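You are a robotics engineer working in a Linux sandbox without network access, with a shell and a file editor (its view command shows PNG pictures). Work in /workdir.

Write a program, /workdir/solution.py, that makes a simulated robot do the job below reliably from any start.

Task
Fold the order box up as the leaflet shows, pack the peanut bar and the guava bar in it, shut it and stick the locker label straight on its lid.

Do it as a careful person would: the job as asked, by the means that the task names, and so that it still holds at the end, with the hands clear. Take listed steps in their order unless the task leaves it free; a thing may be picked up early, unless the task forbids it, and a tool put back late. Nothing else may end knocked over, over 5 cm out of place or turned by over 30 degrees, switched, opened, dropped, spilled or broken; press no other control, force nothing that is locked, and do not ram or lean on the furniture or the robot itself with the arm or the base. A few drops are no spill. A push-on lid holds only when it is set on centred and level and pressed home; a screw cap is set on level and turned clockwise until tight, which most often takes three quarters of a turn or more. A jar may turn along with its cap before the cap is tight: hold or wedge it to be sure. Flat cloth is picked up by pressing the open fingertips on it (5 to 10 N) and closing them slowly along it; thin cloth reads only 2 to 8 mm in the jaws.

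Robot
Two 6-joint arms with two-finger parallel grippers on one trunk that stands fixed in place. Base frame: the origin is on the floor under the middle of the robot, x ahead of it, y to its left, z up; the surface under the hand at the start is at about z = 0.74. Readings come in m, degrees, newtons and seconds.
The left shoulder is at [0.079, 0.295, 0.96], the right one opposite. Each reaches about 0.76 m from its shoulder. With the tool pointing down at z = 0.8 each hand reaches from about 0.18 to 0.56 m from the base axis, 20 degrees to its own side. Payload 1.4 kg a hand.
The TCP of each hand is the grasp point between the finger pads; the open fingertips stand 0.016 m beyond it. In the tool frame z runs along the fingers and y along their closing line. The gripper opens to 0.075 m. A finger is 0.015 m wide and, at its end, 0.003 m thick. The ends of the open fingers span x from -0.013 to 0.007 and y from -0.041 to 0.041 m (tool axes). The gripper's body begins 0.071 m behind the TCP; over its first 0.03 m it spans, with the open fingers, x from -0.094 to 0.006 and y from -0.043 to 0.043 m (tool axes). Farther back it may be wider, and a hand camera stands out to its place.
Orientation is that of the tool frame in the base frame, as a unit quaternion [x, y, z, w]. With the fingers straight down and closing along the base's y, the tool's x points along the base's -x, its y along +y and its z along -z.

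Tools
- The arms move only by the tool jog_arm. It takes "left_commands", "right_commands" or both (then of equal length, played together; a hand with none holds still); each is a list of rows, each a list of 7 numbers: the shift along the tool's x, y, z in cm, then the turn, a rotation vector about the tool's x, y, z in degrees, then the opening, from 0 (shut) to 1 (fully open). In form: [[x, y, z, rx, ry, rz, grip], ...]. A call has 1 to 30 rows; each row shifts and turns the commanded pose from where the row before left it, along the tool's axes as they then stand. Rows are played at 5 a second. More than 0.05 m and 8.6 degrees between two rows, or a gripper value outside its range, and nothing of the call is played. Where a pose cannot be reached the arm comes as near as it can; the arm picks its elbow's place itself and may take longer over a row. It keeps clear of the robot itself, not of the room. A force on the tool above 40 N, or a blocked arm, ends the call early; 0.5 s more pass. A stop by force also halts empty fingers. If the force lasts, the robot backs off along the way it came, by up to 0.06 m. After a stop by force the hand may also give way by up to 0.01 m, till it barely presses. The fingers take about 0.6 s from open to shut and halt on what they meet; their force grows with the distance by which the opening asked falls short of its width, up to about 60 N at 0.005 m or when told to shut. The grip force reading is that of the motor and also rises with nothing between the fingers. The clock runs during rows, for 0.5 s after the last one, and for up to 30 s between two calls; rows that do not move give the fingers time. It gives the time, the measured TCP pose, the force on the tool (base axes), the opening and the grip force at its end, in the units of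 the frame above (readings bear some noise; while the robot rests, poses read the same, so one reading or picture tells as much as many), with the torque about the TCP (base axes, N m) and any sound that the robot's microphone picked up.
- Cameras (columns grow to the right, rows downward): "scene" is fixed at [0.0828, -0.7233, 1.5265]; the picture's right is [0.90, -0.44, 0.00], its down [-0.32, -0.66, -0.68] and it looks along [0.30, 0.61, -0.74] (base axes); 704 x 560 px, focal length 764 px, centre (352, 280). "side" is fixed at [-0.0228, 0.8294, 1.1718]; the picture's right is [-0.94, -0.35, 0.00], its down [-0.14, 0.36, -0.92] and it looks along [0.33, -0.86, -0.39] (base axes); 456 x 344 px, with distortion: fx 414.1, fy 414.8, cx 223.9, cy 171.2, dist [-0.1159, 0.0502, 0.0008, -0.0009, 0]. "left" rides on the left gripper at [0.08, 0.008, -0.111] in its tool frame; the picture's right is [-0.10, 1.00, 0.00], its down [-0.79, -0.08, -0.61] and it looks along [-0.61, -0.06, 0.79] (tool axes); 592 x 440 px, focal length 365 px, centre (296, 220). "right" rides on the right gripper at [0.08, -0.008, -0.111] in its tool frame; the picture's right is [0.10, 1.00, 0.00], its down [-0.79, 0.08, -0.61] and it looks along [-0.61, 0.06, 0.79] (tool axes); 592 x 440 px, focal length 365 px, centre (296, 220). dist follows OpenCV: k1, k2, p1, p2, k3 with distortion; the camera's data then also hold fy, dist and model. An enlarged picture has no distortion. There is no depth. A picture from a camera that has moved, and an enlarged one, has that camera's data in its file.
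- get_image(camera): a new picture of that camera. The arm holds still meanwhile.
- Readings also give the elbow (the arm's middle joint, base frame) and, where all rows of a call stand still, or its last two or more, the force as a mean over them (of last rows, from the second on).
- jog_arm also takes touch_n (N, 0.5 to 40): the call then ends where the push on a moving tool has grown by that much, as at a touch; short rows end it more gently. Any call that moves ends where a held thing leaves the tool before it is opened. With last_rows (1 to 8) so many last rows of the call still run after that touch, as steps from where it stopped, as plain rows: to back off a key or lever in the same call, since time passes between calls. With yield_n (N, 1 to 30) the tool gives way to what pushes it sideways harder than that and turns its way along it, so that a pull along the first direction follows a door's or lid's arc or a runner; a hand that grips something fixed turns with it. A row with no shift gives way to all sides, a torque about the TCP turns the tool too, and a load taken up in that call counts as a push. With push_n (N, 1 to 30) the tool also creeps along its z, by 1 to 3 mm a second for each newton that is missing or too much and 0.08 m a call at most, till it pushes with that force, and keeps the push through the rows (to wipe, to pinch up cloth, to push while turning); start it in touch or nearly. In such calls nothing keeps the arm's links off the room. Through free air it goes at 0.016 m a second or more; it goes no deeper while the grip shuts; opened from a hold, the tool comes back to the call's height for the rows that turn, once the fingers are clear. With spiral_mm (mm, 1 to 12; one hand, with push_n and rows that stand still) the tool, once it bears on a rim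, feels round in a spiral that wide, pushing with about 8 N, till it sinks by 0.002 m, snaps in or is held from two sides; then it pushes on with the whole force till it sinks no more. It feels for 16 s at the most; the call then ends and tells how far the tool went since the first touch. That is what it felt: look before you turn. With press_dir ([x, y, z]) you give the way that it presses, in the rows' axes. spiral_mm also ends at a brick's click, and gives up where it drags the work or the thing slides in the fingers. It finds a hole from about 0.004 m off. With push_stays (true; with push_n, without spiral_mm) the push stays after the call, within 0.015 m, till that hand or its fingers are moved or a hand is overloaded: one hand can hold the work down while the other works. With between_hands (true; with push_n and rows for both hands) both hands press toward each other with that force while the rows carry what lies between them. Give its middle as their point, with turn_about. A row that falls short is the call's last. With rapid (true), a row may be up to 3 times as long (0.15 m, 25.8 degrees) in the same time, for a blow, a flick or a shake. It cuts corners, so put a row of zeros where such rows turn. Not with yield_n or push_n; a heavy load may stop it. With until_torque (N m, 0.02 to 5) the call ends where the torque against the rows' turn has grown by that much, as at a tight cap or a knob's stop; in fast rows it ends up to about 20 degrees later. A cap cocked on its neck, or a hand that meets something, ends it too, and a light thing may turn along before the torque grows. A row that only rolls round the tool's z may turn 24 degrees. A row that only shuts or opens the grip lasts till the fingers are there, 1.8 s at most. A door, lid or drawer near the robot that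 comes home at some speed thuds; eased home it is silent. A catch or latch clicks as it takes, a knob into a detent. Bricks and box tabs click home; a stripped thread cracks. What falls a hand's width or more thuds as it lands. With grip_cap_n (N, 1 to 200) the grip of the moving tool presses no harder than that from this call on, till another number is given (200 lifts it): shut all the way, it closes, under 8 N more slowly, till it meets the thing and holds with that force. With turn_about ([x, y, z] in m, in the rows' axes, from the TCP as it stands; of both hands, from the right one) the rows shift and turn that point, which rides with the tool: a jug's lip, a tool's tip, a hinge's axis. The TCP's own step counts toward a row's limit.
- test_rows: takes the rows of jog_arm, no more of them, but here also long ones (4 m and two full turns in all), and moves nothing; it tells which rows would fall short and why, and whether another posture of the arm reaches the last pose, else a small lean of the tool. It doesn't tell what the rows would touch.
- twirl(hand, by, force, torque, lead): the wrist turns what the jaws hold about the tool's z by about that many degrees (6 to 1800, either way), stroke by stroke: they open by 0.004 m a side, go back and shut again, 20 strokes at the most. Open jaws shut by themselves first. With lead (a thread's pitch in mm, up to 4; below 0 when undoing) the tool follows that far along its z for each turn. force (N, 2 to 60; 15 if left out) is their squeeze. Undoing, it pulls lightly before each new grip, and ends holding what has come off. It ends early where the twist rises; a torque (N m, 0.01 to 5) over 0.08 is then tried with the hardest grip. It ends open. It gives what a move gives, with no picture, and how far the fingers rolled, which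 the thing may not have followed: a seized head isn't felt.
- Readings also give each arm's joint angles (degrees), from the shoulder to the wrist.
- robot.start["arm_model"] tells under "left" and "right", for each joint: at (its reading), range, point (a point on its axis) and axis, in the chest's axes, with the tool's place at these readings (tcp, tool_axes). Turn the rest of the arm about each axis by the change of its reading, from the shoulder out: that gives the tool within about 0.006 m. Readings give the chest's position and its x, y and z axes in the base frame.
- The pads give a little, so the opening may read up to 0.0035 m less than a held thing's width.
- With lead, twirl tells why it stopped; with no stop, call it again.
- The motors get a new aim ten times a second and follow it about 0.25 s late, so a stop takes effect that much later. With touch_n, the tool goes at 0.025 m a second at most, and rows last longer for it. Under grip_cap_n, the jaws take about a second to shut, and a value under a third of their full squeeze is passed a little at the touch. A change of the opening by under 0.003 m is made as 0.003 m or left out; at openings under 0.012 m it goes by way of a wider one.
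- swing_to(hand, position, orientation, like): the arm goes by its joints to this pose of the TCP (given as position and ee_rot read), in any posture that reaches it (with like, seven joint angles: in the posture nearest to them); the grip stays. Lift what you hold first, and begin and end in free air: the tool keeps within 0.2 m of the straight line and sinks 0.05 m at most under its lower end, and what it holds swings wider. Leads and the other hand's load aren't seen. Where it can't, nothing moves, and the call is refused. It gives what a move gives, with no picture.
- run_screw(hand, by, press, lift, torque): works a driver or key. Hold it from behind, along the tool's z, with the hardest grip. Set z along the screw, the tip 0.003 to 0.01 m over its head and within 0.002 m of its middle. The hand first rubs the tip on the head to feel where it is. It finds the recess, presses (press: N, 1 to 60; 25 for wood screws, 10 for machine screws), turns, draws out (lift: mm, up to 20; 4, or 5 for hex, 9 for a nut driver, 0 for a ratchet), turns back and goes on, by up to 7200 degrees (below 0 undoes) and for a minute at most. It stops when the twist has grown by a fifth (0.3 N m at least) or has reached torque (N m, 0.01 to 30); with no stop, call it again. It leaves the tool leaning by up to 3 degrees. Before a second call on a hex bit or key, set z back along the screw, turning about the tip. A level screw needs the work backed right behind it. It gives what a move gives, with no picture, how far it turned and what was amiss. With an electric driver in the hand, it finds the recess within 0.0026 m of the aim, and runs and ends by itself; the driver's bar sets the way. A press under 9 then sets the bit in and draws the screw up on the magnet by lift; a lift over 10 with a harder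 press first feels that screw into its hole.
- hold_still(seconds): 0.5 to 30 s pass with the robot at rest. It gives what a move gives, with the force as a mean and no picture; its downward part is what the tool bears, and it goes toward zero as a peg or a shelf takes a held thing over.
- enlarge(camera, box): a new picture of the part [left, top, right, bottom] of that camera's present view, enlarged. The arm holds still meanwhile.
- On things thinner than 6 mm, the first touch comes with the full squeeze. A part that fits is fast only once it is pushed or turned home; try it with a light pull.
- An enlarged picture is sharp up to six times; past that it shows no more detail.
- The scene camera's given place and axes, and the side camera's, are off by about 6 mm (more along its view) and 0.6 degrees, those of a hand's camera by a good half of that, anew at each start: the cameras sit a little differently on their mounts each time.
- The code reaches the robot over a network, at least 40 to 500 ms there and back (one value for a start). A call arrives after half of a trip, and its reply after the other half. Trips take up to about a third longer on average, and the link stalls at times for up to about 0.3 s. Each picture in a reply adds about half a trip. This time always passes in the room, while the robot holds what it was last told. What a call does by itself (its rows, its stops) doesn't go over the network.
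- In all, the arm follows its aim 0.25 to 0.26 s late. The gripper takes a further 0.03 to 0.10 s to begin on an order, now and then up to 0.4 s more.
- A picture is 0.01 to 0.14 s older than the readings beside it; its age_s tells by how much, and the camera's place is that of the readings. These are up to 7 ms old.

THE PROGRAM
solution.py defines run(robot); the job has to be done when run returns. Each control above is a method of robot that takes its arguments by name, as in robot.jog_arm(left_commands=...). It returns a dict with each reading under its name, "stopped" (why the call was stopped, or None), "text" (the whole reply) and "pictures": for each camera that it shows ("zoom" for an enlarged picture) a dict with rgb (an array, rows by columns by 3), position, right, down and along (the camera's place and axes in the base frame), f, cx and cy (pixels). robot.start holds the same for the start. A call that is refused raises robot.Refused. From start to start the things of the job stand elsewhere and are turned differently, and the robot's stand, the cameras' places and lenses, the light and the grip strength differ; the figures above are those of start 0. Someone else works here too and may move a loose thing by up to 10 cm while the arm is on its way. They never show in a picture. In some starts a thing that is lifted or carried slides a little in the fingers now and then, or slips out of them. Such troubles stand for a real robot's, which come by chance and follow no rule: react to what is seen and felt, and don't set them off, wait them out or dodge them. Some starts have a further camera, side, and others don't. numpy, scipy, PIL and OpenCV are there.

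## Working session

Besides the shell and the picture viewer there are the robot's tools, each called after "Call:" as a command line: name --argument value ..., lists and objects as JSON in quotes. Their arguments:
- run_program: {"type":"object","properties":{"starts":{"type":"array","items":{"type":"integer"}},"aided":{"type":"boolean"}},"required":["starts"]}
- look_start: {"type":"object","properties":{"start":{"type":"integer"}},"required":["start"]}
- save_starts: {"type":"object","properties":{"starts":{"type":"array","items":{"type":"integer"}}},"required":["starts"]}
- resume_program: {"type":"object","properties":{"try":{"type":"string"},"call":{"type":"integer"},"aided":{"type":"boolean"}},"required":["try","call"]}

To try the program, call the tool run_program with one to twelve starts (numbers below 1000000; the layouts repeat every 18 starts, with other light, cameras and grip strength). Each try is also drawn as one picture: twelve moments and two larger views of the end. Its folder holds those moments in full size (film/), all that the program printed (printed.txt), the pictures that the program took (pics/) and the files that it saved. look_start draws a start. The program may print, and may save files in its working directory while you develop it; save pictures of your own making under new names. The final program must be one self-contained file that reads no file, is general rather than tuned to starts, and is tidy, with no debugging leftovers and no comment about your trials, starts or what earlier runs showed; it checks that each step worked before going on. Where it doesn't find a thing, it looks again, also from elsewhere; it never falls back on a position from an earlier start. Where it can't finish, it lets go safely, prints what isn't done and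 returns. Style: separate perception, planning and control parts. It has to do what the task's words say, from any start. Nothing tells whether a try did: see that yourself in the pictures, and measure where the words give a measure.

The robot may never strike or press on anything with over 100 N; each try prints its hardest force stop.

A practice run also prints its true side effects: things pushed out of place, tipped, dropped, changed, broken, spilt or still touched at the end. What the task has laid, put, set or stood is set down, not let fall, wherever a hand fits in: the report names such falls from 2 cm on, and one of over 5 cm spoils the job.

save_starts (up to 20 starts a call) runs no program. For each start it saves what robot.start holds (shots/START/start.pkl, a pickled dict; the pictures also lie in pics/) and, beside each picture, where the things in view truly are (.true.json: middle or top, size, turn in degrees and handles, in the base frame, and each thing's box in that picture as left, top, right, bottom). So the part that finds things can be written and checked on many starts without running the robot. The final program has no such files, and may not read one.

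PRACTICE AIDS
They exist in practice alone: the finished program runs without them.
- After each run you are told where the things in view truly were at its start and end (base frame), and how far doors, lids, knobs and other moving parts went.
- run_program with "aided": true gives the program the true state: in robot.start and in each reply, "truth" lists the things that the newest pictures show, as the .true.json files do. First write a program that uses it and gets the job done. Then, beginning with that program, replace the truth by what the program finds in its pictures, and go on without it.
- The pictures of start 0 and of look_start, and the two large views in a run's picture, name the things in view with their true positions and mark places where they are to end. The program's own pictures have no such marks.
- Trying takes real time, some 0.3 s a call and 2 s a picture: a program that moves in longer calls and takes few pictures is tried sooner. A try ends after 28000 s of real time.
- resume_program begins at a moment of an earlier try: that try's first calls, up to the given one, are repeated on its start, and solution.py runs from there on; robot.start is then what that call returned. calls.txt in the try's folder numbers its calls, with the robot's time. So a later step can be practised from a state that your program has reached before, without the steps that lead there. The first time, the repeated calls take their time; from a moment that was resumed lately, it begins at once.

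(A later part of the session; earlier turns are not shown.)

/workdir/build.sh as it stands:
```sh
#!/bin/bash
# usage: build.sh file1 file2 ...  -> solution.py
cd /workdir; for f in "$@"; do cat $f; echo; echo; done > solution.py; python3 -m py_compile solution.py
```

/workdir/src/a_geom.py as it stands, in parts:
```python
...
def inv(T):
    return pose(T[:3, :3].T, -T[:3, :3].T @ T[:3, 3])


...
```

```bash
cd /workdir && sed -n 1,175p src/f1_moves.py
```

```text
class Hinge:
    """A crease as it stands in the room. Angle 0 is in line with the parent panel."""

    def __init__(self, world, name, **moved):
        panel = PANELS[name]
        frame = world.frames(**moved).get(panel.parent, world.box)
        self.name, self.pivot = name, apply(frame, panel.pivot)
        self.axis, self.outward, self.up = (frame[:3, :3] @ d for d in (panel.axis, panel.outward, Z))
        self.moment = world.crease_strength * np.ptp(panel.outline @ panel.axis)

    def ray(self, angle):
        return cos(angle) * self.outward + sin(angle) * self.up

    def point(self, along, radius, angle, above=0.0):
        return self.pivot + (along * self.axis + radius * self.ray(angle) + above * self.ray(angle + 90)) * MM

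    def resistance(self, angle, radius):
        """The force with which the crease is bent on, at this angle and radius."""
        return self.moment / (radius * MM) * self.ray(angle + 90)


def astride(hinge, angle, flip, slant=0.0):
    """A hand that points down a panel at this angle with a finger on either face, leaning by
    the slant along the crease. Flip tells which finger is on the upper face."""
    y, z = flip * hinge.ray(angle + 90), -cos(slant) * hinge.ray(angle) - sin(slant) * hinge.axis
    return np.column_stack([np.cross(y, z), y, z])


def drawn_back(tip, by):
    return tip @ pose(p=(0.0, 0.0, -by))


@dataclass
class OuterFinger:
    """An open hand over a panel's free edge that works it with the pad of its outer finger.
    The tilt is the hand's lean away from the crease; lengths are in mm."""
    hinge: Hinge
    width: float
    along: float
    flip: int
    slant: float = 0.0
    upright: float = 0.0  # how much less it tilts on its way down, where there is little room

    def step(self, point, tilt, opening, **more):
        R = astride(self.hinge, 90 - tilt, self.flip, self.slant)
        return Step(shifted(standing(R, point), self.flip * R[:, 1] * opening * MM / 2), opening * MM, **more)

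    def bite(self, angle, press=7.0):
        """The fingertip comes down beside the flat panel, bears against its cut edge and
        carries that up until the crease has given; it then lets the panel down again."""
        hinge = self.hinge

        def at(beyond, lifted=0.0, above=-2.0, **more):
            point = hinge.point(self.along, self.width + beyond, lifted, above)
            return self.step(point, 7 - self.upright * (beyond > 5), 55, **more)

        def carrying(lifted, effort, force=press):
            push = effort * hinge.resistance(lifted, self.width) - force * hinge.ray(lifted)
            return at(-1, lifted, push=push, angles={hinge.name: lifted}, pace=0.007)

        tilting = [at(6, push=-8 * Z), *[at(5, push=-8 * Z - 3 * hinge.outward)] * 2, at(0, push=-5 * Z - 9 * hinge.outward)]
        landed = at(7, push=-2.5 * Z, pace=0.003)
        return [at(8, above=30), at(8, above=8, exact=True), landed, *(tilting if self.upright else [landed] * len(tilting)),
                at(0, push=-1.5 * Z - 9 * hinge.outward), at(-1, push=-1.5 * Z - 9 * hinge.outward),
                at(-1, push=-1.5 * Z - press * hinge.outward),
                *(carrying(a, min(1.2, a / 12)) for a in span(3, angle, 11)),
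                carrying(angle / 2, 0.3, press / 2), carrying(angle / 3, 0, 0), at(10, angle / 3, check=True)]

    def under(self, angle, tilt, overlap, opening, effort=1.0, press=0.0, clear=0.0, **more):
        """The finger behind the panel at this angle, reaching past its edge by the overlap."""
        hinge, radius = self.hinge, self.width
        if angle < 90 - tilt:
            point = hinge.point(self.along, radius, angle, -1.5) - overlap * MM * hinge.ray(90 - tilt)
        else:
            radius -= overlap
            point = hinge.point(self.along, radius, angle, -1.5)
        push = effort * hinge.resistance(angle, radius) - press * hinge.ray(angle)
        return self.step(point + clear * MM * hinge.outward, tilt, opening, push=push, angles={hinge.name: angle}, **more)


def press_holds(world, spots, force=18.0, aside=0.0, above=0.04):
    """Ways to press the box down at any of the spots (box frame, mm), coming from so far aside and above.
    A spot that also has a direction is pressed with open fingers that stand apart that way."""
    moves = []
    for spot in spots:
        level = world.levelled if spot[0] < 56 else {}
        if len(spot) == 3:
            opening, hands = 0.0, [hand(*way) for way in product(range(-150, 180, 30), leans(0, 20, 35, 48))]
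        else:
            opening, hands = 0.06, [world.box[:3, :3] @ rot(Z, spot[3] + turn) @ hand(0, (lean, 0))
                                    for turn, lean in product((90, -90), range(-40, 41, 10))]
        for R in hands:
            tip = standing(R, apply(world.box, np.array(spot[:3]) * MM), opening)
            start = shifted(tip, np.sign(spot[1]) * aside * world.box[:3, 1] + above * Z)
            steps = [Step(start, opening), Step(shifted(tip, (0.004 + aside / 6) * Z), opening),
                     Step(tip, opening, pace=0.003), Step(tip, opening, -force * Z, level)]
            moves += [Move(side, steps, 1.3 * (1 - R[2, 2] ** 2), spot) for side in SIDES]
    return moves


def pinch_hold(world, side, R, spot, force, panels, cost, variant):
    """A hold on an upright wall, which is pinched at this spot (box frame, mm) and pushed down."""
    tip = pose(world.box[:3, :3] @ R, apply(world.box, np.array(spot) * MM))
    steps = [Step(shifted(tip, 0.052 * Z), 0.036), Step(tip, 0.036, exact=True), Step(tip, squeeze=force), Step(tip, push=-12 * Z)]
    return Move(side, steps, cost, variant, panels)


def front_holds(world, side):
    return [pinch_hold(world, side, hand(-SIGN[side] * 90, (0, SIGN[side] * out)), (-56.5, SIGN[side] * 38, 33), 25.0,
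                       ["front"], abs(out - 38) / 16, out) for out in (38, 30, 46)]


def side_holds(world, side):
    return [pinch_hold(world, side, hand(0, (-back, 0)), (along, SIGN[side] * 89.8, 30), 16.0,
                       side_panels(side), abs(back - 25) / 25, (along, back)) for along, back in product((-20, -5, 10), (15, 25, 35, 45))]


def carried(world, name, grip, states, pace=0.008):
    """The steps of a hand that pinches a panel while the creases go through these states."""
    held = inv(world.frames(**grip.angles)[name]) @ grip.tip
    return [Step(world.frames(**state)[name] @ held, 0.0, angles=state, pace=pace) for state in states]


def first_folds(world, goal, press=8.5):
    """Ways to break both wall creases while the back wall is held down: the bottom is tipped up
    by the front wall's edge, then the front wall is pinched and bent as the bottom goes down.
    Without the hold, the hand then takes the box to the goal."""
    hinge, moves = Hinge(world, "bottom"), []
    for side, along, flip, upright in product(SIDES, (-70, -50, -30, 30, 50, 70), (1, -1), (0, 8)):
        finger = OuterFinger(hinge, 171.8, along, flip, upright=upright)
        if -0.015 < hinge.point(along, finger.width, 0)[0] - world.table_edge < 0.022:
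            continue
        steps = finger.bite(34, press)
        steps += [finger.under(7, 10 - 1.3 * upright, 18, 55, 0, clear=10), finger.under(7, 10, 18, 55, 0, 3),
                  finger.under(20, 14, 18, 55, 0.5, 3), finger.under(35, 22, 20, 50, 1, 2),
                  finger.under(55, 35, 26, 30), finger.under(55, 35, 26, 3), finger.under(55, 35, 26, 0)]
        states = [{"bottom": tipped, "front": bent}
                  for tipped, bent in ((55, 0), (68, 0), (55, 15), (35, 45), (15, 75), (15, 85), (25, 65), (35, 50))]
        folds = carried(world, "front", steps[-2], states)
        folds[1].dwell = folds[5].dwell = 5.0
        folds[-1].check = True
        held = inv(world.frames(**states[-1])["front"]) @ folds[-1].tip
        tipped, level = {"bottom": 15.0, "front": 50.0, "back": 15.0}, {"bottom": 0.0, "front": 62.0, "back": 30.0}
        steps += folds
        for share, state in ((0.1, tipped), (0.5, {**level, "bottom": 4.0}), (1.0, level)):
            box = blend(world.box, goal, share)
            steps.append(Step(panel_frames(state, box)["front"] @ held, angles=state, box=box))
        steps += [replace(steps[-1], opening=0.04), Step(drawn_back(steps[-1].tip, 0.04), 0.04, angles={**level, "front": 47.0}, box=goal)]
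        moves.append(Move(side, steps, (along / 80) ** 2 + upright / 20, (along, flip, upright)))
    return moves


def finger_hull(opening=0.0):
    """Points along the edges of the two fingers, from the tip pose."""
    depth = np.arange(0, 66, 4.0)
    thick = np.interp(depth, [0, 25, 65], [3, 7, 24]) + opening / MM / 2
    return MM * np.vstack([np.column_stack([x + 0 * depth, s * thick, -depth])
                           for x in (6, -6 - 0.73 * depth) for s in (1, -1)])


def against(frame, name, tip, away, face=-1):
    """The tip pose, backed away just so far that shut fingers stay off the panel's lower (-1) or
    upper face; and the point of the blank at which they then touch it."""
    corners = cv2.convexHull(PANELS[name].outline[:, :2].astype(np.float32))[:, 0]
    edges = np.roll(corners, -1, axis=0) - corners
    inward = np.column_stack([-edges[:, 1], edges[:, 0]])
    shifts = np.outer(np.arange(0, 0.05, 0.001), away)
    hull = apply(inv(frame) @ tip, finger_hull()) + (shifts @ frame[:3, :3])[:, None]
    covered = (hull[..., :2] @ inward.T >= (corners * inward).sum(axis=1)).all(axis=-1)
    sunk = np.where(covered, CARD / 2 - face * hull[..., 2], -1.0)
    free = np.argmin(np.r_[sunk.max(axis=1)[:-1] > 0, False])
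    last = max(free - 1, 0)
    return shifted(tip, shifts[free]), hull[last, sunk[last] > sunk[last].max() - 0.002].mean(axis=0)
```

```bash
cd /workdir && sed -n 175,270p src/f1_moves.py; cat src/g1_hands.py; ls runs | tail -20
```

```text
def pushing(world, hinge, R, along, radius, angle, effort=1.0, clear=0.0, face=-1, **more):
    """The step at which shut fingers bear on a panel at this angle, at about this radius."""
    away = face * hinge.ray(max(angle, 90) + 90)
    tip = standing(R, hinge.point(along, radius * min(1.0, 0.3 + angle / 100), angle))
    tip = against(world.frames(**{hinge.name: angle})[hinge.name], hinge.name, tip, away, face)[0]
    return Step(shifted(tip, clear * MM * away), 0.0, -face * effort * hinge.resistance(angle, radius), {hinge.name: angle}, **more)


SETTING = 9.0  # seconds in which a crease that is held bent loses what it will of its spring
KEPT = 0.6  # the share of its angle that it keeps after that


def there_and_back(start, goal, stride=20, end=None):
    """The angles through which a crease is bent and let back, the share of its strength with
    which it resists at each, and whether that is the goal."""
    out, home = span(start, goal, stride), span(goal, end or KEPT * goal - 8, 1.5 * stride)[1:]
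    efforts = np.r_[np.minimum(1, (out - start) / max(12, 0.6 * start)), (home - home[-1]) / (goal - home[-1]) * 0.7]
    return list(zip(np.r_[out, home], efforts, np.r_[out, home] == goal))


UPRIGHT = 88.5  # the side walls roll in only if the front and back walls are within a few degrees of this
EARS_LANDED = 135.0  # a wall's angle from which on its flat ears bear on the side panels


def front_wall_folds(world, goal):
    hinge, moves, course = Hinge(world, "front"), [], there_and_back(world.angles["front"], goal, end=82)
    for heading, lean, along in product(range(-180, 180, 30), product((-12, -25), (-25, 0, 25)), (-40, 40)):
        R = world.box[:3, :3] @ hand(heading, lean)
        first, last = (pushing(world, hinge, R, along, 45, course[i][0], 0, 12) for i in (0, -1))
        last.angles = {"front": UPRIGHT}
        steps = [Step(shifted(first.tip, 0.045 * Z)), first]
        steps += [pushing(world, hinge, R, along, 45, angle, effort, check=is_goal) for angle, effort, is_goal in course]
        steps += [last, replace(last, tip=shifted(last.tip, 0.04 * Z))]
        moves += [Move(side, steps, 0.0, (heading, lean, along)) for side in SIDES]
    return moves


def back_wall_folds(world, goal):
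    """Ways to swing the back wall over by the lid, which is still stiff on it: shut fingers come from
    the side and get behind the tuck flap. Once the ears have landed, they slide down onto the wall itself."""
    hinge, moves, course = Hinge(world, "back"), [], there_and_back(world.angles["back"] + world.angles["bottom"], goal, end=82)
    states = [{**world.levelled, "back": angle, "lid": world.angles["lid"] + 7 * effort} for angle, effort, _ in course]
    frames = [world.frames(**state)["tuck"] for state in states]
    for side, heading, ahead in product(SIDES, range(-150, 180, 30), (0, 15, 30, 42)):
        steps, cost = [], 0.0
        for (angle, effort, is_goal), state, frame in zip(course, states, frames):
            lean = (-ahead * (1 - angle / 180), SIGN[side] * np.interp(angle, [30, 90, 140], [60, 50, 40]))
            tip = pose(world.box[:3, :3] @ hand(heading, lean), apply(frame, [0.245, SIGN[side] * 0.042, 0]))
            step = Step(against(frame, "tuck", tip, -frame[:3, 2])[0], 0.0, effort * hinge.resistance(angle, 188), state, 0.015)
            down = [step] + [replace(step, tip=standing(tip[:3, :3], hinge.point(-SIGN[side] * radius / 4, radius, angle - 2, -6)),
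                                     push=hinge.resistance(angle, radius), angles={**state, "lid": world.angles["lid"] + radius / 25})
                             for radius in (150, 100, 48) if angle >= EARS_LANDED]
            steps += down[:-1] + [replace(down[-1], check=is_goal)] + down[-2::-1]
            cost = max(cost, (gap(tip, step.tip)[0] / 0.03) ** 2)
        first, last = (shifted(steps[i].tip, -0.015 * frames[i][:3, 2]) for i in (0, -1))
        aside = 0.055 * SIGN[side] * world.box[:3, 1]
        steps = ([Step(shifted(first, aside + 0.02 * Z)), Step(shifted(first, 0.8 * aside)), Step(first)] + steps
                 + [Step(tip, angles={"back": UPRIGHT}, pace=0.015) for tip in (last, shifted(last, aside))])
        moves.append(Move(side, steps, cost, (heading, ahead)))
    return moves


def wall_press(world, name, step, force, lead=0.0):
    """From a step at which the fingers bear on a wall, that at which they press it on from where it now is."""
    hinge, angle = Hinge(world, name), world.angles[name] + lead
    point = apply(turn_about(hinge.pivot, hinge.axis, angle - step.angles[name]), step.tip[:3, 3])
    ears = {"%s %s ear" % (side, name): min(0.0, 2.2 * (EARS_LANDED + 2 - angle)) for side in SIDES}
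    return Step(pose(step.tip[:3, :3], point), 0.0, force * hinge.ray(angle + 102), {name: angle, **ears})


# An ear's angle, and the left hand's heading and lean as it sweeps it there, clear of lid and wing
EAR_SWEEPS = {"front": [(0, 60, -12, 0), (25, 45, -18, 0), (50, 30, -20, 8), (75, 15, -20, 16), (100, 15, -20, 24), (150, 15, -12, 24)],
              "back": [(10, 10, -12, 48), (40, 10, -18, 48), (100, 30, -30, 48), (125, 40, -36, 48), (150, 50, -42, 42)]}


def looked_up(table, key):
    keys, *columns = zip(*table)
    return [np.interp(key, keys, column) for column in columns]


def ear_folds(world, name, goal):
    """Ways to sweep an ear round its upright crease with shut fingers, low down so that its wall isn't
    tipped over; at the back they pass under the wing."""
    side, wall, _ = name.split()
    rear, mirror = (1.0 if wall == "back" else -1.0), SIGN[side]
    course, moves = there_and_back(world.angles[name], goal, 22), []
    states = [{name: angle, wall: np.interp(angle, [0, 25, 100, 150], [world.angles[wall], 91, 89, 80])} for angle, _, _ in course]
    frames = [world.frames(**state)[name] for state in states]
    for turn, upright in product((0, -15, 15), (0, 8)):
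        steps = []
        for (angle, effort, is_goal), state, frame in zip(course, states, frames):
            heading, ahead, out = looked_up(EAR_SWEEPS[wall], angle)
            R = world.box[:3, :3] @ hand(mirror * (heading + turn), (ahead + upright, mirror * out))
            radius, height = looked_up([(30, 0.036, 0.015), (100, 0.033, 0.019)], angle)
            point = apply(frame, [rear * 0.075, mirror * 0.09, 0]) + radius * unit(mirror * frame[:3, 1] * [1, 1, 0])
MIDDLE = np.array([0.38, 0.04, TABLE])  # of the work place


def lookout(side, bearing, distance=0.28):
    """A tip pose beside the work place from which the hand's camera looks over it."""
    way = np.array([cos(bearing), SIGN[side] * sin(bearing), 0.0])
    return pose(hand(SIGN[side] * bearing + 180, 30 * way), MIDDLE + distance * way + 0.19 * Z)


def sections(move):
    """The steps of a move, parted after each one at which the outcome is checked."""
    ends = [0] + [i + 1 for i, step in enumerate(move.steps[:-1]) if step.check] + [None]
    return [move.steps[a:b] for a, b in zip(ends, ends[1:])]


class Hands:
    """Planned moves of the two hands."""

    def __init__(self, body, world):
        self.body, self.world, self.arms = body, world, body.arms
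        self.planner = Planner(world, body.arms)
        self.holding, self.last_way = None, (None, None)
        self.carrying = None  # the hand whose fingers have to stay shut
        self.rests = {side: self._rests(side) for side in SIDES}

    def _rests(self, side):
        """The lookouts at which an arm may wait, each at the cost of what it hides from the scene camera."""
        eye, chain, moves = self.body.robot.start["pictures"]["scene"]["position"], self.arms[side].chain, []
        spots = MIDDLE + np.array(list(product((-0.07, 0.07), (-0.15, 0, 0.15), (0, 0.12))))
        sight = spots[:, None] + unit(eye - spots)[:, None] * np.arange(0, 0.8, 0.02)[:, None]
        for bearing, distance in product(range(70, 125, 10), (0.28, 0.34, 0.5, 0.62)):
            tip = lookout(side, bearing, distance)
            room = ball_gaps((sight, 0.0), arm_balls(chain, np.nan_to_num(chain.inverse(tip)), WIDEST))
            moves.append(Move(side, [Step(tip, WIDEST)], 5 * np.mean(room < 0) + ((bearing - 95) / 50) ** 2 + distance + 2 * (distance > 0.4)))
        return moves

    def travel(self, side, goal, opening=None, load=None):
        """Takes a hand through free air to the goal; where the robot cuts the way short, another one is taken from there."""
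        for _ in range(2):
            with suppress(FellShort):
                return self._travel(side, goal, opening, load)
        self._travel(side, goal, opening, load)

    def _travel(self, side, goal, opening, load):
        arm = self.arms[side]
        opening = arm.aimed_opening if opening is None else opening * (side != self.carrying)
        joints, _ = self.planner.way(side, goal, max(opening, arm.opening), load)
        tips = arm.chain.forward(joints)
        progress = np.r_[0, np.cumsum([max(d / 0.03, a / 6.5) for d, a in map(gap, tips[:-1], tips[1:])])]
        count = int(progress[-1]) + 2
        marks = np.r_[np.arange(1, count - 1), count - 1.3, count - 1] / (count - 1) * progress[-1]
        joints = np.array([np.interp(marks, progress, column) for column in joints.T]).T
        openings = np.interp(marks, [0, progress[-1] * 0.8 + 1e-9], [arm.aimed_opening, opening])
        arm.trim, arm.vigour = np.zeros(6), 1.0
        self.body.follow(**{side: [Step(tip, o, pace=0.04) for tip, o in zip(arm.chain.forward(joints), openings)]})
        self.body.check_arrival(side)

    def is_at(self, move):
        return gap(self.arms[move.side].aim, move.steps[0].tip)[0] < 0.01

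    def rest(self, move):
        if not self.is_at(move):
            self.travel(move.side, move.steps[0].tip, WIDEST)

    def park(self, *sides):
        for side in sides:
            self.rest(self.planner.best(self.rests[side], ()))

    def make_way(self, move):
        """Takes the other hand to a rest that is out of the way of this move."""
        self.rest(self.planner.best_beside(self.rests[OTHER[move.side]], (), move, 0.05))

    def approach(self, move):
        """Brings a hand to the start of its move; the other one makes way unless it holds the box."""
        self.last_way = move.side, move.variant
        if not self.holding:
            self.make_way(move)
        self.travel(move.side, move.steps[0].tip, move.steps[0].opening)

    def with_present(self, holds):
        """The holds, and the one that is already taken if it is like one of them."""
        is_alike = self.holding and any((hold.side, hold.variant) == (self.holding.side, self.holding.variant) for hold in holds)
        return holds + [replace(self.holding, cost=-0.3)] if is_alike else holds

    def has_hold(self, hold):
        return bool(self.holding and hold) and self.holding.side == hold.side and self.holding.steps is hold.steps

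    def take_hold(self, hold):
        self.lead(hold.side, hold.steps)
        self.holding = hold

    def let_go(self):
        if self.holding:
            (first, *_, last), side, self.holding = self.holding.steps, self.holding.side, None
            opening = [Step(last.tip, first.opening, squeeze=FULL_GRIP)] * (first.opening != last.opening)
            self.lead(side, [Step(last.tip, last.opening), *opening, first])

    def is_resting(self, side):
        return any(map(self.is_at, self.rests[side]))

    def withdraw(self, side):
        """Takes a hand off whatever it bears on or pinches."""
        arm, other = self.arms[side], self.arms[OTHER[side]]
        if self.holding and self.holding.side == side:
            self.let_go()
        elif not self.is_resting(side):
            tip, opening = arm.tip, min(arm.opening + 0.015, WIDEST) * (side != self.carrying)
            steps = [Step(tip, arm.aimed_opening), Step(tip, opening, squeeze=FULL_GRIP)]
            moves = [Move(side, steps + [Step(shifted(drawn_back(tip, s * back), s * up * Z), opening) for s in (0.5, 1.0)], -back)
                     for back, up in ((0.06, 0.0), (0.05, 0.02), (0.025, 0.04), (0.0, 0.05), (0.02, 0.0), (0.0, 0.02))]
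            move = self.planner.best_beside(moves, None, Move(other.side, [Step(other.tip, other.opening)]))
            if self.is_resting(other.side):
                self.make_way(move)
            self.lead(side, move.steps)

    def free(self):
        """Takes both hands off the work, the holding one last, and to their rests."""
        for side in sorted(SIDES, key=lambda side: bool(self.holding) and self.holding.side == side):
            with suppress(Failure):
                self.withdraw(side)
        self.park(*SIDES)

    def lead(self, side, steps):
        arm, stretch = self.arms[side], []
        for step, following in zip(steps, steps[1:] + [None]):
            self.world.bend(step.angles)
            if step.box is not None:
                self.world.box = step.box
            if step.squeeze:
                self.body.squeeze(side, step.squeeze, step.opening)
                continue
            stretch.append(step)
            if step.exact or step.dwell or step.tracked or not following or following.squeeze:
                arm.trim = arm.trim * stretch[0].tracked
                for part in [stretch] + [[step, step]] * bool(step.tracked and step.dwell):
                    self.body.follow(**{side: part}, **self._bracing(side, part))
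                    if step.tracked:
                        arm.make_up(0.7)
                stretch = []
            if step.exact:
                self.body.settle(side)
            if step.dwell:
                self.body.call("hold_still", seconds=step.dwell)

    def _bracing(self, side, steps):
        """Steps for the holding hand, which takes up a part of the other's sideways push."""
        if not self.holding or self.holding.side == side:
            return {}
        held = self.holding.steps[-1]
        pushes = [step.push * [0.5, 0.5, 0] for step in steps]
        return {OTHER[side]: [replace(held, push=held.push - p / max(1, np.linalg.norm(p) / 6)) for p in pushes]}
125_start187
125_start188
125_start189
125_start190
125_start191
126_start192
126_start193
126_start194
126_start195
126_start196
126_start197
126_start199
126_start204
126_start206
126_start210
126_start211
126_start214
127_start195
128_start195
129_start195
```

```bash
cd /workdir && sed -n 72,92p runs/126_start195/calls.txt | cut -c1-220; cat > solution.py <<'EOF'
def run(robot):
    r = robot.start
    for side in ("left",):
        print(side, r.get(side + "_position"), r.get(side + "_opening"), r.get(side + "_finger_force"), r.get(side + "_force"), r.get(side+"_joint angles"))
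    for cam in ("left",):
        robot.get_image(camera=cam)
EOF
```

```text
72 101.7 s enlarge
73 106.9 s jog_arm
74 107.7 s swing_to
75 108.7 s jog_arm
76 108.7 s enlarge
77 111.0 s jog_arm
78 112.0 s jog_arm
79 113.0 s jog_arm
80 114.5 s jog_arm
81 115.5 s jog_arm
82 116.5 s jog_arm
83 118.2 s jog_arm
84 119.2 s jog_arm
85 120.2 s jog_arm
86 121.1 s jog_arm
87 122.5 s jog_arm
88 126.1 s jog_arm
89 126.9 s swing_to
90 127.9 s jog_arm
91 130.1 s jog_arm
92 132.5 s jog_arm
```

Call:
resume_program --try "126_start195" --call 82 --aided true

```text
start 195: the program ran to its end; ended at 117 s after 1 calls; force stops 0; side effects: ob guava is still touched; picture: runs/130_start195/film.png
truly, at the start (base frame, m): order box middle [0.449, 0.084, 0.741], turned -97.0 degrees; peanut bar middle [0.443, 0.366, 0.748], turned -177.0 degrees; order box inside top [0.453, 0.084, 0.743], turned -97.0 degrees; guava bar middle [0.641, 0.304, 0.748], turned 1.0 degrees; locker label middle [0.603, -0.264, 0.815], turned -92.0 degrees; order box left front ear middle [0.38, 0.209, 0.741], turned to -0.0 degrees (shut 90.0, open 0.0); order box right front ear middle [0.351, -0.019, 0.741], turned to -0.0 degrees (shut 90.0, open 0.0); order box front wall middle [0.365, 0.095, 0.741], turned to 0.0 degrees (shut 90.0, open 0.0); order box left outer wall middle [0.465, 0.206, 0.741], turned to -0.0 degrees (shut 90.0, open 0.0); order box left wall top middle [0.469, 0.238, 0.741], turned to 0.0 degrees (shut 90.0, open 0.0); order box left inner wall middle [0.473, 0.269, 0.741], turned to 0.0 degrees (shut 90.0, open 0.0); order box right wall top middle [0.43, -0.069, 0.741], turned to 0.0 degrees (shut 90.0, open 0.0); order box right inner wall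 middle [0.426, -0.101, 0.741], turned to 0.0 degrees (shut 90.0, open 0.0); order box right outer wall middle [0.434, -0.037, 0.741], turned to -0.0 degrees (shut 90.0, open 0.0); order box left back ear middle [0.547, 0.188, 0.741], turned to 0.0 degrees (shut 90.0, open 0.0); order box right back ear middle [0.518, -0.04, 0.741], turned to 0.0 degrees (shut 90.0, open 0.0)
truly, at the end (base frame, m): order box middle [0.449, 0.084, 0.741], turned -97.0 degrees; peanut bar middle [0.443, 0.364, 0.748], turned -90.0 degrees; order box inside top [0.453, 0.084, 0.743], turned -97.0 degrees; guava bar middle [0.648, 0.304, 0.748], turned -1.0 degrees; locker label middle [0.603, -0.264, 0.815], turned -92.0 degrees; order box left lid wing middle [0.631, 0.165, 0.741], turned to 0.0 degrees (shut 90.0, open 0.0); order box left back ear middle [0.547, 0.188, 0.741], turned to 0.0 degrees (shut 90.0, open 0.0); order box left inner wall middle [0.473, 0.269, 0.741], turned to 0.0 degrees (shut 90.0, open 0.0); order box left wall top middle [0.469, 0.238, 0.741], turned to 0.0 degrees (shut 90.0, open 0.0); order box left outer wall middle [0.465, 0.206, 0.741], turned to -0.0 degrees (shut 90.0, open 0.0); order box lid middle [0.618, 0.063, 0.741], turned to -0.0 degrees (shut 90.0, open 0.0); order box right inner wall middle [0.426, -0.101, 0.741], turned to 0.0 degrees (shut 90.0, open 0.0); order box back wall middle [0.534, 0.073, 0.741], turned to -0.0 degrees (shut 90.0, open 0.0); order box tuck flap middle [0.697, 0.053, 0.741], turned to -0.0 degrees (shut 90.0, open 0.0); order box right wall top middle [0.43, -0.069, 0.741], turned to 0.0 degrees (shut 90.0, open 0.0); leaflet middle [0.872, 0.155, 0.873], turned -99.0 degrees
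truly, parts that move: order box left front ear turns from 90 (shut) to 0 (open) degrees: -0 at the start, -0 to -0 on the way, -0 at the end; order box right front ear turns from 90 (shut) to 0 (open) degrees: -0 at the start, -0 to -0 on the way, -0 at the end; order box front wall turns from 90 (shut) to 0 (open) degrees: 0 at the start, 0 to 0 on the way, 0 at the end; order box left outer wall turns from 90 (shut) to 0 (open) degrees: -0 at the start, -0 to -0 on the way, -0 at the end; order box left wall top turns from 90 (shut) to 0 (open) degrees: 0 at the start, 0 to 0 on the way, 0 at the end; order box left inner wall turns from 90 (shut) to 0 (open) degrees: 0 at the start, 0 to 0 on the way, 0 at the end; order box right wall top turns from 90 (shut) to 0 (open) degrees: 0 at the start, 0 to 0 on the way, 0 at the end; order box right inner wall turns from 90 (shut) to 0 (open) degrees: 0 at the start, 0 to 0 on the way, 0 at the end
left [0.6442, 0.3085, 0.764] 0.0531 1.9 [-9.5, 0.1, 1.2] [-0.8, 75.4, 0.0, 33.7, 56.9, 75.2, -87.7]
```

```bash
cd /workdir && ./build.sh src/*.py; cat tr.sh; cat bd.sh; ls dev; ls runs | grep ^124; head -c 1500 runs/124_start165/trace.txt; grep -n "raise\|back wall\|front wall" runs/124_start165/log.txt | head; sed -n 1,60p runs/124_start165/log.txt | cut -c1-200 | head -5
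```

```text
./bd.sh "TRIES=3; TRACE={4:'lbe back',5:'lfe front',12:'lo lt li',13:'ro rt ri',16:'tuck lid',17:'lw lid',18:'rw lid',19:'lid tuck'}; $1"
#!/bin/bash
# dev build: bd.sh "OVERRIDE=True; RESUME=[('085_4',3,5),...]" [extra.py]   (run, from stage, stop stage)
cd /workdir; echo "$1" > tmp/cfg.py; ./build.sh src/*.py dev/*.py tmp/cfg.py $2
python3 - <<P
exec(open('tmp/cfg.py').read())
for r in globals().get('RESUME',[]):
    d='runs/'+r[0].replace('_','_start'); print(d[5:],r[1],[l.split()[0] for l in open(d+'/log.txt') if f'== {r[1]} ' in l])
P
a_util.py
b_harness.py
c_replay.py
d_tests.py
124_start156
124_start157
124_start159
124_start165
124_start166
124_start167
124_start168
124_start169
124_start171
124_start172
124_start174
124_start178
1 60 r11 |R 96,35,-3 e-5,-4,-9 p0,0,-18 f0,-1,-17 F3,-0,20 o0/40
1 64 r4 |L -99,50,11 e-3,0,-0 p0,0,0 f0,-0,-1 F1,1,4 o56/0 |R 96,35,-3 e-5,-4,-9 p0,0,-18 f0,-1,-17 F2,-1,20 o0/40
1 65 r2 |L -96,49,11 e-0,-1,-1 p0,0,0 f0,-0,-0 F1,-0,2 o56/0
1 66 r26 |L -76,49,52 e2,-1,-1 p8,-3,-1 f7,-3,-0 F-9,2,-5 o54/4 |R 95,36,-3 e-6,-2,-8 p-4,1,-18 f-4,0,-17 F1,-4,23 o0/40
1 67 r21 |L -93,48,38 e1,-3,1 p0,0,0 f1,0,-1 F5,-2,-2 o54/0 |R 96,35,-3 e-5,-4,-9 p0,0,-18 f0,-1,-17 F3,0,20 o0/40
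1 71 r26 |L -25,49,124 e-3,-0,-1 p1,-0,1 f3,-0,-1 F4,-2,-1 o16/1 |R 96,36,-2 e-4,-3,-8 p-0,0,-18 f-0,-1,-17 F1,-2,21 o0/39
1 72 r8 |L -3,49,136 e-5,0,-1 p0,0,0 f1,0,-1 F-6,3,-1 o2/54 |R 96,35,-3 e-5,-4,-9 p0,0,-18 f0,-1,-17 F3,-0,21 o0/40
1 73 dwell |L -3,49,136 e-5,0,-1 p0,0,0 f1,0,-1 F-6,2,-2 o2/54
1 74 r16 |L -48,48,66 e-2,-1,3 p0,0,0 f0,0,-2 F-6,2,2 o2/54 |R 96,35,-3 e-5,-3,-9 p0,0,-18 f0,-1,-17 F3,-0,21 o0/40
1 75 dwell |L -48,49,66 e-2,-1,4 p0,0,0 f0,0,-2 F-6,2,2 o2/54
1 76 r6 |L -38,50,99 e0,-0,0 p0,0,0 f-0,-0,-0 F6,-2,0 o2/54 |R 96,35,-3 e-5,-3,-9 p0,0,-18 f0,-1,-17 F2,-1,22 o0/40
1 77 r9 |R 96,43,54 e-2,4,8 p0,0,0 f1,1,-2 F0,1,-4 o0/40
1 82 r22 |L -89,48,67 e1,-2,1 p0,0,0 f0,0,-0 F1,1,-4 o40/0
2 90 r11 |R 23,-52,-2 e-2,-2,-4 p0,0,-18 f-0,-0,-17 F-1,-2,21 o60/0
2 94 r21 |L -25,41,38 e2,0,1 p3,-0,-3 f3,-1,-3 F-7,-1,6 o0/38 |R 22,-52,-3 e-3,-2,-4 p-1,0,-18 f-1,-0,-17 F4,1,21 o60/0
2 95 r2 |L -23,42,35 e2,1,-0 p4,-0,-7 f4,-1,-7 F-8,-1,9 o0/38 |R 23,-52,-3 e-2,-2,-4 p-2,0,-18 f-2,-0,-17 F1,-2,22 o60/0
2 16:86 182s == 2 front wall (real 293 cpu 25)
24:123 250s == 3 back wall (real 394 cpu 29)
0 0s NOSIDE
0 0s == 0 finding the things (real 0 cpu 0)
8 8s    spot scene label None
16 21s    edge 0.208 leaflet 730,144,3.0
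34 57s    look 0.98 box 386,98,-18.0
```

```bash
cd /workdir && cat dev/d_tests.py; wc -l dev/*; cat sm.py
```

```text
NOSIDE=None; SABOTAGE=None
def start_key(): return int(round(ROBOT.start['left_position'][0]*1e4)) if not hasattr(V,'key') else V.key
@patch(Eyes,'__init__')
def _(old,s,h):
    old(s,h); V.key=start_key()
    if NOSIDE and NOSIDE(V.key): s.fixed.pop('side',None); log('NOSIDE')
@patch(Hands,'lead')
def _(old,s,side,steps):
    if SABOTAGE and V.stage==19 and SABOTAGE(V.key) and not s.planner.setbacks and any(x.dwell>5 for x in steps): raise Failure('SABOTAGE')
    return old(s,side,steps)
   30 dev/a_util.py
  239 dev/b_harness.py
   32 dev/c_replay.py
   10 dev/d_tests.py
  311 total
# compact log: python3 sm.py 088 [from_stage to_stage] [starts..]
import sys,glob,re
run=sys.argv[1]; a,b=(int(sys.argv[2]),int(sys.argv[3])) if len(sys.argv)>3 else (99,99); S=sys.argv[4:]
for d in sorted(glob.glob(f'/workdir/runs/{run}_start*'),key=lambda d:int(d.split('start')[1])):
    s=d.split('start')[1]
    if S and s not in S: continue
    st=0; o=[]
    for l in open(d+'/log.txt'):
        n,t,x=l.rstrip().split(' ',2); x=x.strip()
        if x.startswith('=='):
            st=int(x.split()[1])
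            if a<=st<=b: o.append(f'[{st}]')
        elif x.startswith(('FAIL','EXC')):
            x=re.sub(r'a move ended early: |\(the readings.*|the force on the tool passed its |; the commanded.*','',x); o.append(f'**{st}@{n} '+(x[:400] if x.startswith('EXC') and 'Failure' not in x else 'EXC' if x.startswith('EXC') else x.split(' [')[0][5:80]))
        elif x.startswith(('DONE','end real','STOPPED','FINAL')): o.append(x.replace('end real',t+' real'))
        elif a<=st<=b:
            if x.startswith('look'): x=x[9:].strip() if float(x[5:9])>.6 else x
            elif x.startswith('#'): x=re.sub(r' \(.*?\) c',' c',x); x=re.sub(r' +',' ',x.split('| hold')[0][1:].strip()); x=f'#{n} '+x
            elif x.startswith('>>'): x=x[3:].split(';')[0][:60]
            if x: o.append(x)
    print(f'S{s}:','; '.join(o))
```

```bash
cd /workdir && python3 - <<'EOF'
import glob,re
for run in ('119','124'):
  for d in sorted(glob.glob(f'runs/{run}_start*')):
    st=0;o=[]
    for l in open(d+'/log.txt'):
        n,t,x=l.rstrip().split(' ',2); x=x.strip()
        if x.startswith('=='): st=int(x.split()[1])
        elif st==3 and x.startswith('look'):
            m=re.search(r'box (\S+)',x); b=re.search(r'back (\d+)',x)
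            o.append(m[1]+('/'+b[1] if b else ''))
    print(d[5:],' '.join(o[-7:]))
EOF
grep -n "look" runs/124_start165/log.txt | sed -n 14,22p | cut -c1-200
```

```text
29:147 296s    look 0.90 back=148 lbe=-28 rbe=-28
30:157 329s    look 0.93 back=88? lbe=-14 rbe=-14
33:195 391s    look 0.95 back=73? lbe=92
36:231 455s    look 0.94 front=79? lfe=91
40:248 484s    look 0.95 box 378,108,-0.1
43:277 549s    look 0.94 back=71? rbe=90?
47:292 575s    look 0.95 box 398,73,-0.5
49:317 631s    look 0.94 rfe=90?
56:340 683s    look 0.93 lo=21 lt=6Traceback (most recent call last):
  File "<stdin>", line 10, in <module>
TypeError: 'NoneType' object is not subscriptable
```

```bash
cd /workdir && grep -n "look" dev/b_harness.py | head; sed -n '/def truth_line/,/^def /p' dev/b_harness.py | head -30; grep -n "^3 " runs/124_start165/trace.txt | cut -c1-220; grep -n -A14 "patch(Eyes,'look')" dev/b_harness.py | cut -c1-260
```

```text
4:    global V; V=D(); V.n=0; V.t=0; V.fresh=0; V.truth={}; V.G=None; V.looks=[]; V.pics=[]; V.places={}; V.shown={}; V.stage=0; V.tb=None
80:@patch(Eyes,'look')
90:    rec['true']=(B if V.G is not None else None,A); V.looks.append(rec)
96:    if t or V.sup[1]<.55: log(f'   look {V.sup[1]:.2f}{t}')
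210:        if not DRY: L,V.looks=V.looks,[]; Pk(open(f'ck_{V.stage}.pkl','wb')).dump((job,V)); V.looks=L
230:    log(f'end real {time.time()-T0:.0f} cpu {time.process_time():.0f} pics {len(V.pics)}'); pickle.dump(dict(looks=V.looks,pics=V.pics,places=V.places),open('looks.pkl','wb'))
25:3 127 r12 |L 9,188,1 e-1,3,-3 p0,0,-22 f0,-0,-22 F-2,1,24 o59/0
26:3 133 r26 |L 9,188,1 e-1,3,-3 p0,-0,-22 f0,-0,-21 F-3,1,26 o59/0 |R 115,-44,180 e-1,-2,2 p-1,0,0 f-0,1,-1 F9,1,1 o0/42
27:3 134 r26 |L 10,188,1 e-0,3,-3 p1,-0,-22 f1,-0,-22 F-1,3,26 o59/0 |R 13,-16,50 e-6,0,-3 p-2,0,-2 f-1,-0,-2 F-4,-3,4 o0/42
28:3 135 r1 |L 10,188,1 e-0,3,-3 p1,-0,-22 f1,-0,-21 F-2,2,25 o59/0 |R 16,-12,44 e-12,0,1 p-2,0,-2 f-0,1,-5 F-7,-6,7 o0/42
29:3 136 r2 |L 10,188,1 e-0,3,-3 p2,-0,-22 f2,-0,-22 F-1,3,25 o59/0 |R 13,-13,41 e-13,-0,-0 p-4,0,-7 f-2,1,-9 F6,0,12 o0/41
30:3 140 r1 |L 10,187,1 e-0,3,-3 p2,-0,-22 f2,-0,-22 F-2,2,24 o59/0 |R 11,-15,37 e-12,-2,-2 p-4,0,-9 f-3,1,-11 F5,-0,13 o0/41
31:3 144 r1 |L 10,188,1 e-0,3,-3 p2,-0,-22 f2,-1,-22 F-2,2,26 o59/0 |R 9,-15,34 e-12,-2,-2 p-4,0,-10 f-3,1,-12 F5,-0,12 o0/42
32:3 148 r2 |L 10,188,1 e-0,3,-3 p1,-0,-22 f1,-0,-22 F2,3,25 o59/0 |R 11,-13,35 e-9,-1,-1 p-2,0,-5 f-1,1,-6 F5,1,7 o0/42
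33:3 149 dwell |R 11,-13,35 e-9,-1,-1 p-2,0,-5 f-1,1,-6 F4,0,7 o0/41
34:3 150 r26 |L 10,188,1 e-1,3,-3 p0,0,-22 f0,-0,-21 F-0,0,25 o59/0 |R 115,-44,182 e2,-2,-0 p0,0,0 f0,1,-0 F-10,-3,-2 o0/42
35:3 151 r4 |L 10,188,1 e-1,3,-3 p0,0,-22 f0,-0,-21 F-1,2,25 o59/0 |R 115,-97,181 e2,-1,-1 p0,0,0 f-0,0,0 F8,3,0 o0/42
36:3 152 r10 |L 15,187,46 e5,2,2 p0,0,0 f0,-1,-2 F0,0,-4 o59/0
80:@patch(Eyes,'look')
81-def _(old,s,*a,**k):
82-    w=s.world
83-    if DRY: w.worked={}; return 0.
84-    rec=dict(box=w.box,angles=dict(w.angles),worked=dict(w.worked),fast=set(w.fast),k=k,stage=V.stage,arms={x:(m.true_joints,m.opening,m.model.values) for x,m in s.body.arms.items()}); V.views=[]; err=None; t0=time.process_time()
85-    try: d=old(s,*a,**k)
86-    except Failure as e: err=e; d=0.
87-    B,A=trueangles(w); rec.update(n=V.n,views=[v.rec for v in V.views],est=(w.box,dict(w.angles))); del V.views; t=''; bad=False
88-    if B is not None and V.G is not None:
89-        B=V.G@B; bad=apart(B,w.box)>.005; t=f' E{dpose(w.box,B)}'*int(apart(B,w.box)>.0025); tl=V.truth['order box']['tilt']; t+=f' TILT{tl}'*(tl>1)
90-    rec['true']=(B if V.G is not None else None,A); V.looks.append(rec)
91-    for n in NAMES:
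92-        e=w.angles[n]; x=A.get(n); wrong=x is not None and abs(e-x)>(12 if n.endswith(('top','inner')) else 5)
93-        if wrong or abs((e if x is None else x)-V.shown.get(n,0))>(1.5 if n in('front','back') else 2.5): t+=f' {ab(n)}={e:.0f}?' if x is None else f' {ab(n)}={x:.0f}'+f'(!{e:.0f})'*int(wrong); V.shown[n]=e if x is None else x
94-        if wrong and OVERRIDE: w.angles[n]=x
```

```bash
cd /workdir && cat > tmp/wallstat.py <<'EOF'
import glob,pickle,sys,numpy as np
sys.path.insert(0,'/workdir')
for run in sys.argv[1:]:
  for d in sorted(glob.glob(f'runs/{run}_start*')):
    try: L=pickle.load(open(d+'/looks.pkl','rb'))['looks']
    except Exception as e: print(d,e); continue
    out=[]
    for st,n in ((2,'front'),(3,'back')):
        R=[r for r in L if r['stage']==st]
        o=[];prev=None
        for r in R:
            B,A=r['est']
            if A[n]>110 or (prev is not None and prev[1][n]>110):
                D=np.linalg.inv(prev[0])@B
                o.append(f"{A[n]:.0f}"+(f"({1000*np.hypot(*D[:2,3]):.0f}mm,{np.degrees(np.arctan2(D[1,0],D[0,0])):.0f})" if np.hypot(*D[:2,3])>0.002 else ''))
            prev=(B,A)
        out.append(' '.join(o))
    print(d[5:],' | '.join(out))
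EOF
python3 tmp/wallstat.py 112 119 124
```

```text
112_start116 138 141 144 146 88 | 140 144 148 89
112_start118 137 142 144 146 87 | 138 142 146 87
112_start120 138 142 144 147 89 | 140 145 147 88(3mm,-0)
112_start126 138 141 145 147 88 | 140 145 147 89
112_start127 137 141 144 148 90 | 138 142 145 148 89
112_start128 137 141 144 146 88 | 140 144 146 86
112_start129 136 138 142 145 148 88 | 139 143 146 88
112_start131 137 139 142 145 148 90 | 138 141 144 147 88
112_start133 136 139 142 145 146 86 | 140 145 149 88
112_start137 136 139 142 146 88 | 137 141 144 146 88
112_start140 138 141 143 147 88 | 140 144 147 88
112_start142  | 
119_start150 136 139 141 145 146 88 | 138 140 141(14mm,-3) 79(60mm,-16) 139(2mm,-0) 143 147 87
119_start154 137 140 143 146 88 | 138 142 146 88
119_start155 135 137 140 142 145 147 87 | 140 144 148 88
119_start156  | 
119_start157  | 
119_start158 138 142 145 148 89 | 139 143 147 88
119_start159 138 141 144 146 87 | 138 142 145 147 88
119_start161 135 136 140 141 144 147 88 | 138 142 146 88
119_start162 136 140 142 147 86 | 140 144 147 88
119_start163 136 141 144 147 88 | 138 142 145 148 88
119_start164 138 142 144 147 87 | 139 143 146 88
119_start170 137 140 143 146 87 | 140 144 146 87
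124_start156 137 139 142 144 147 87 | 139 142 146 86
124_start157 137 139 142 146 87 | 139 144 147 88
124_start159 137 139 143 146 86 | 139 142 145 148 88
124_start165 137 140 142 145 147 87 | 140 144 147 88
124_start166 139 142 146 89 | 139 143 147 89
124_start167 136 139 143 146 88 | 139 142 146 87
124_start168 135 138 142 145 147 88 | 138 141 143 144 144 146 84(57mm,-15)
124_start169 138 140 143 145 147 87 | 139 143 146 87
124_start171 136 140 143 147 87 | 138 142 145 147 88
124_start172 137 141 144 146 89 | 139 144 147 89
124_start174 136 139 142 145 147 87 | 139 144 147 88
124_start178 136 140 143 147 87 | 141 147 89
```

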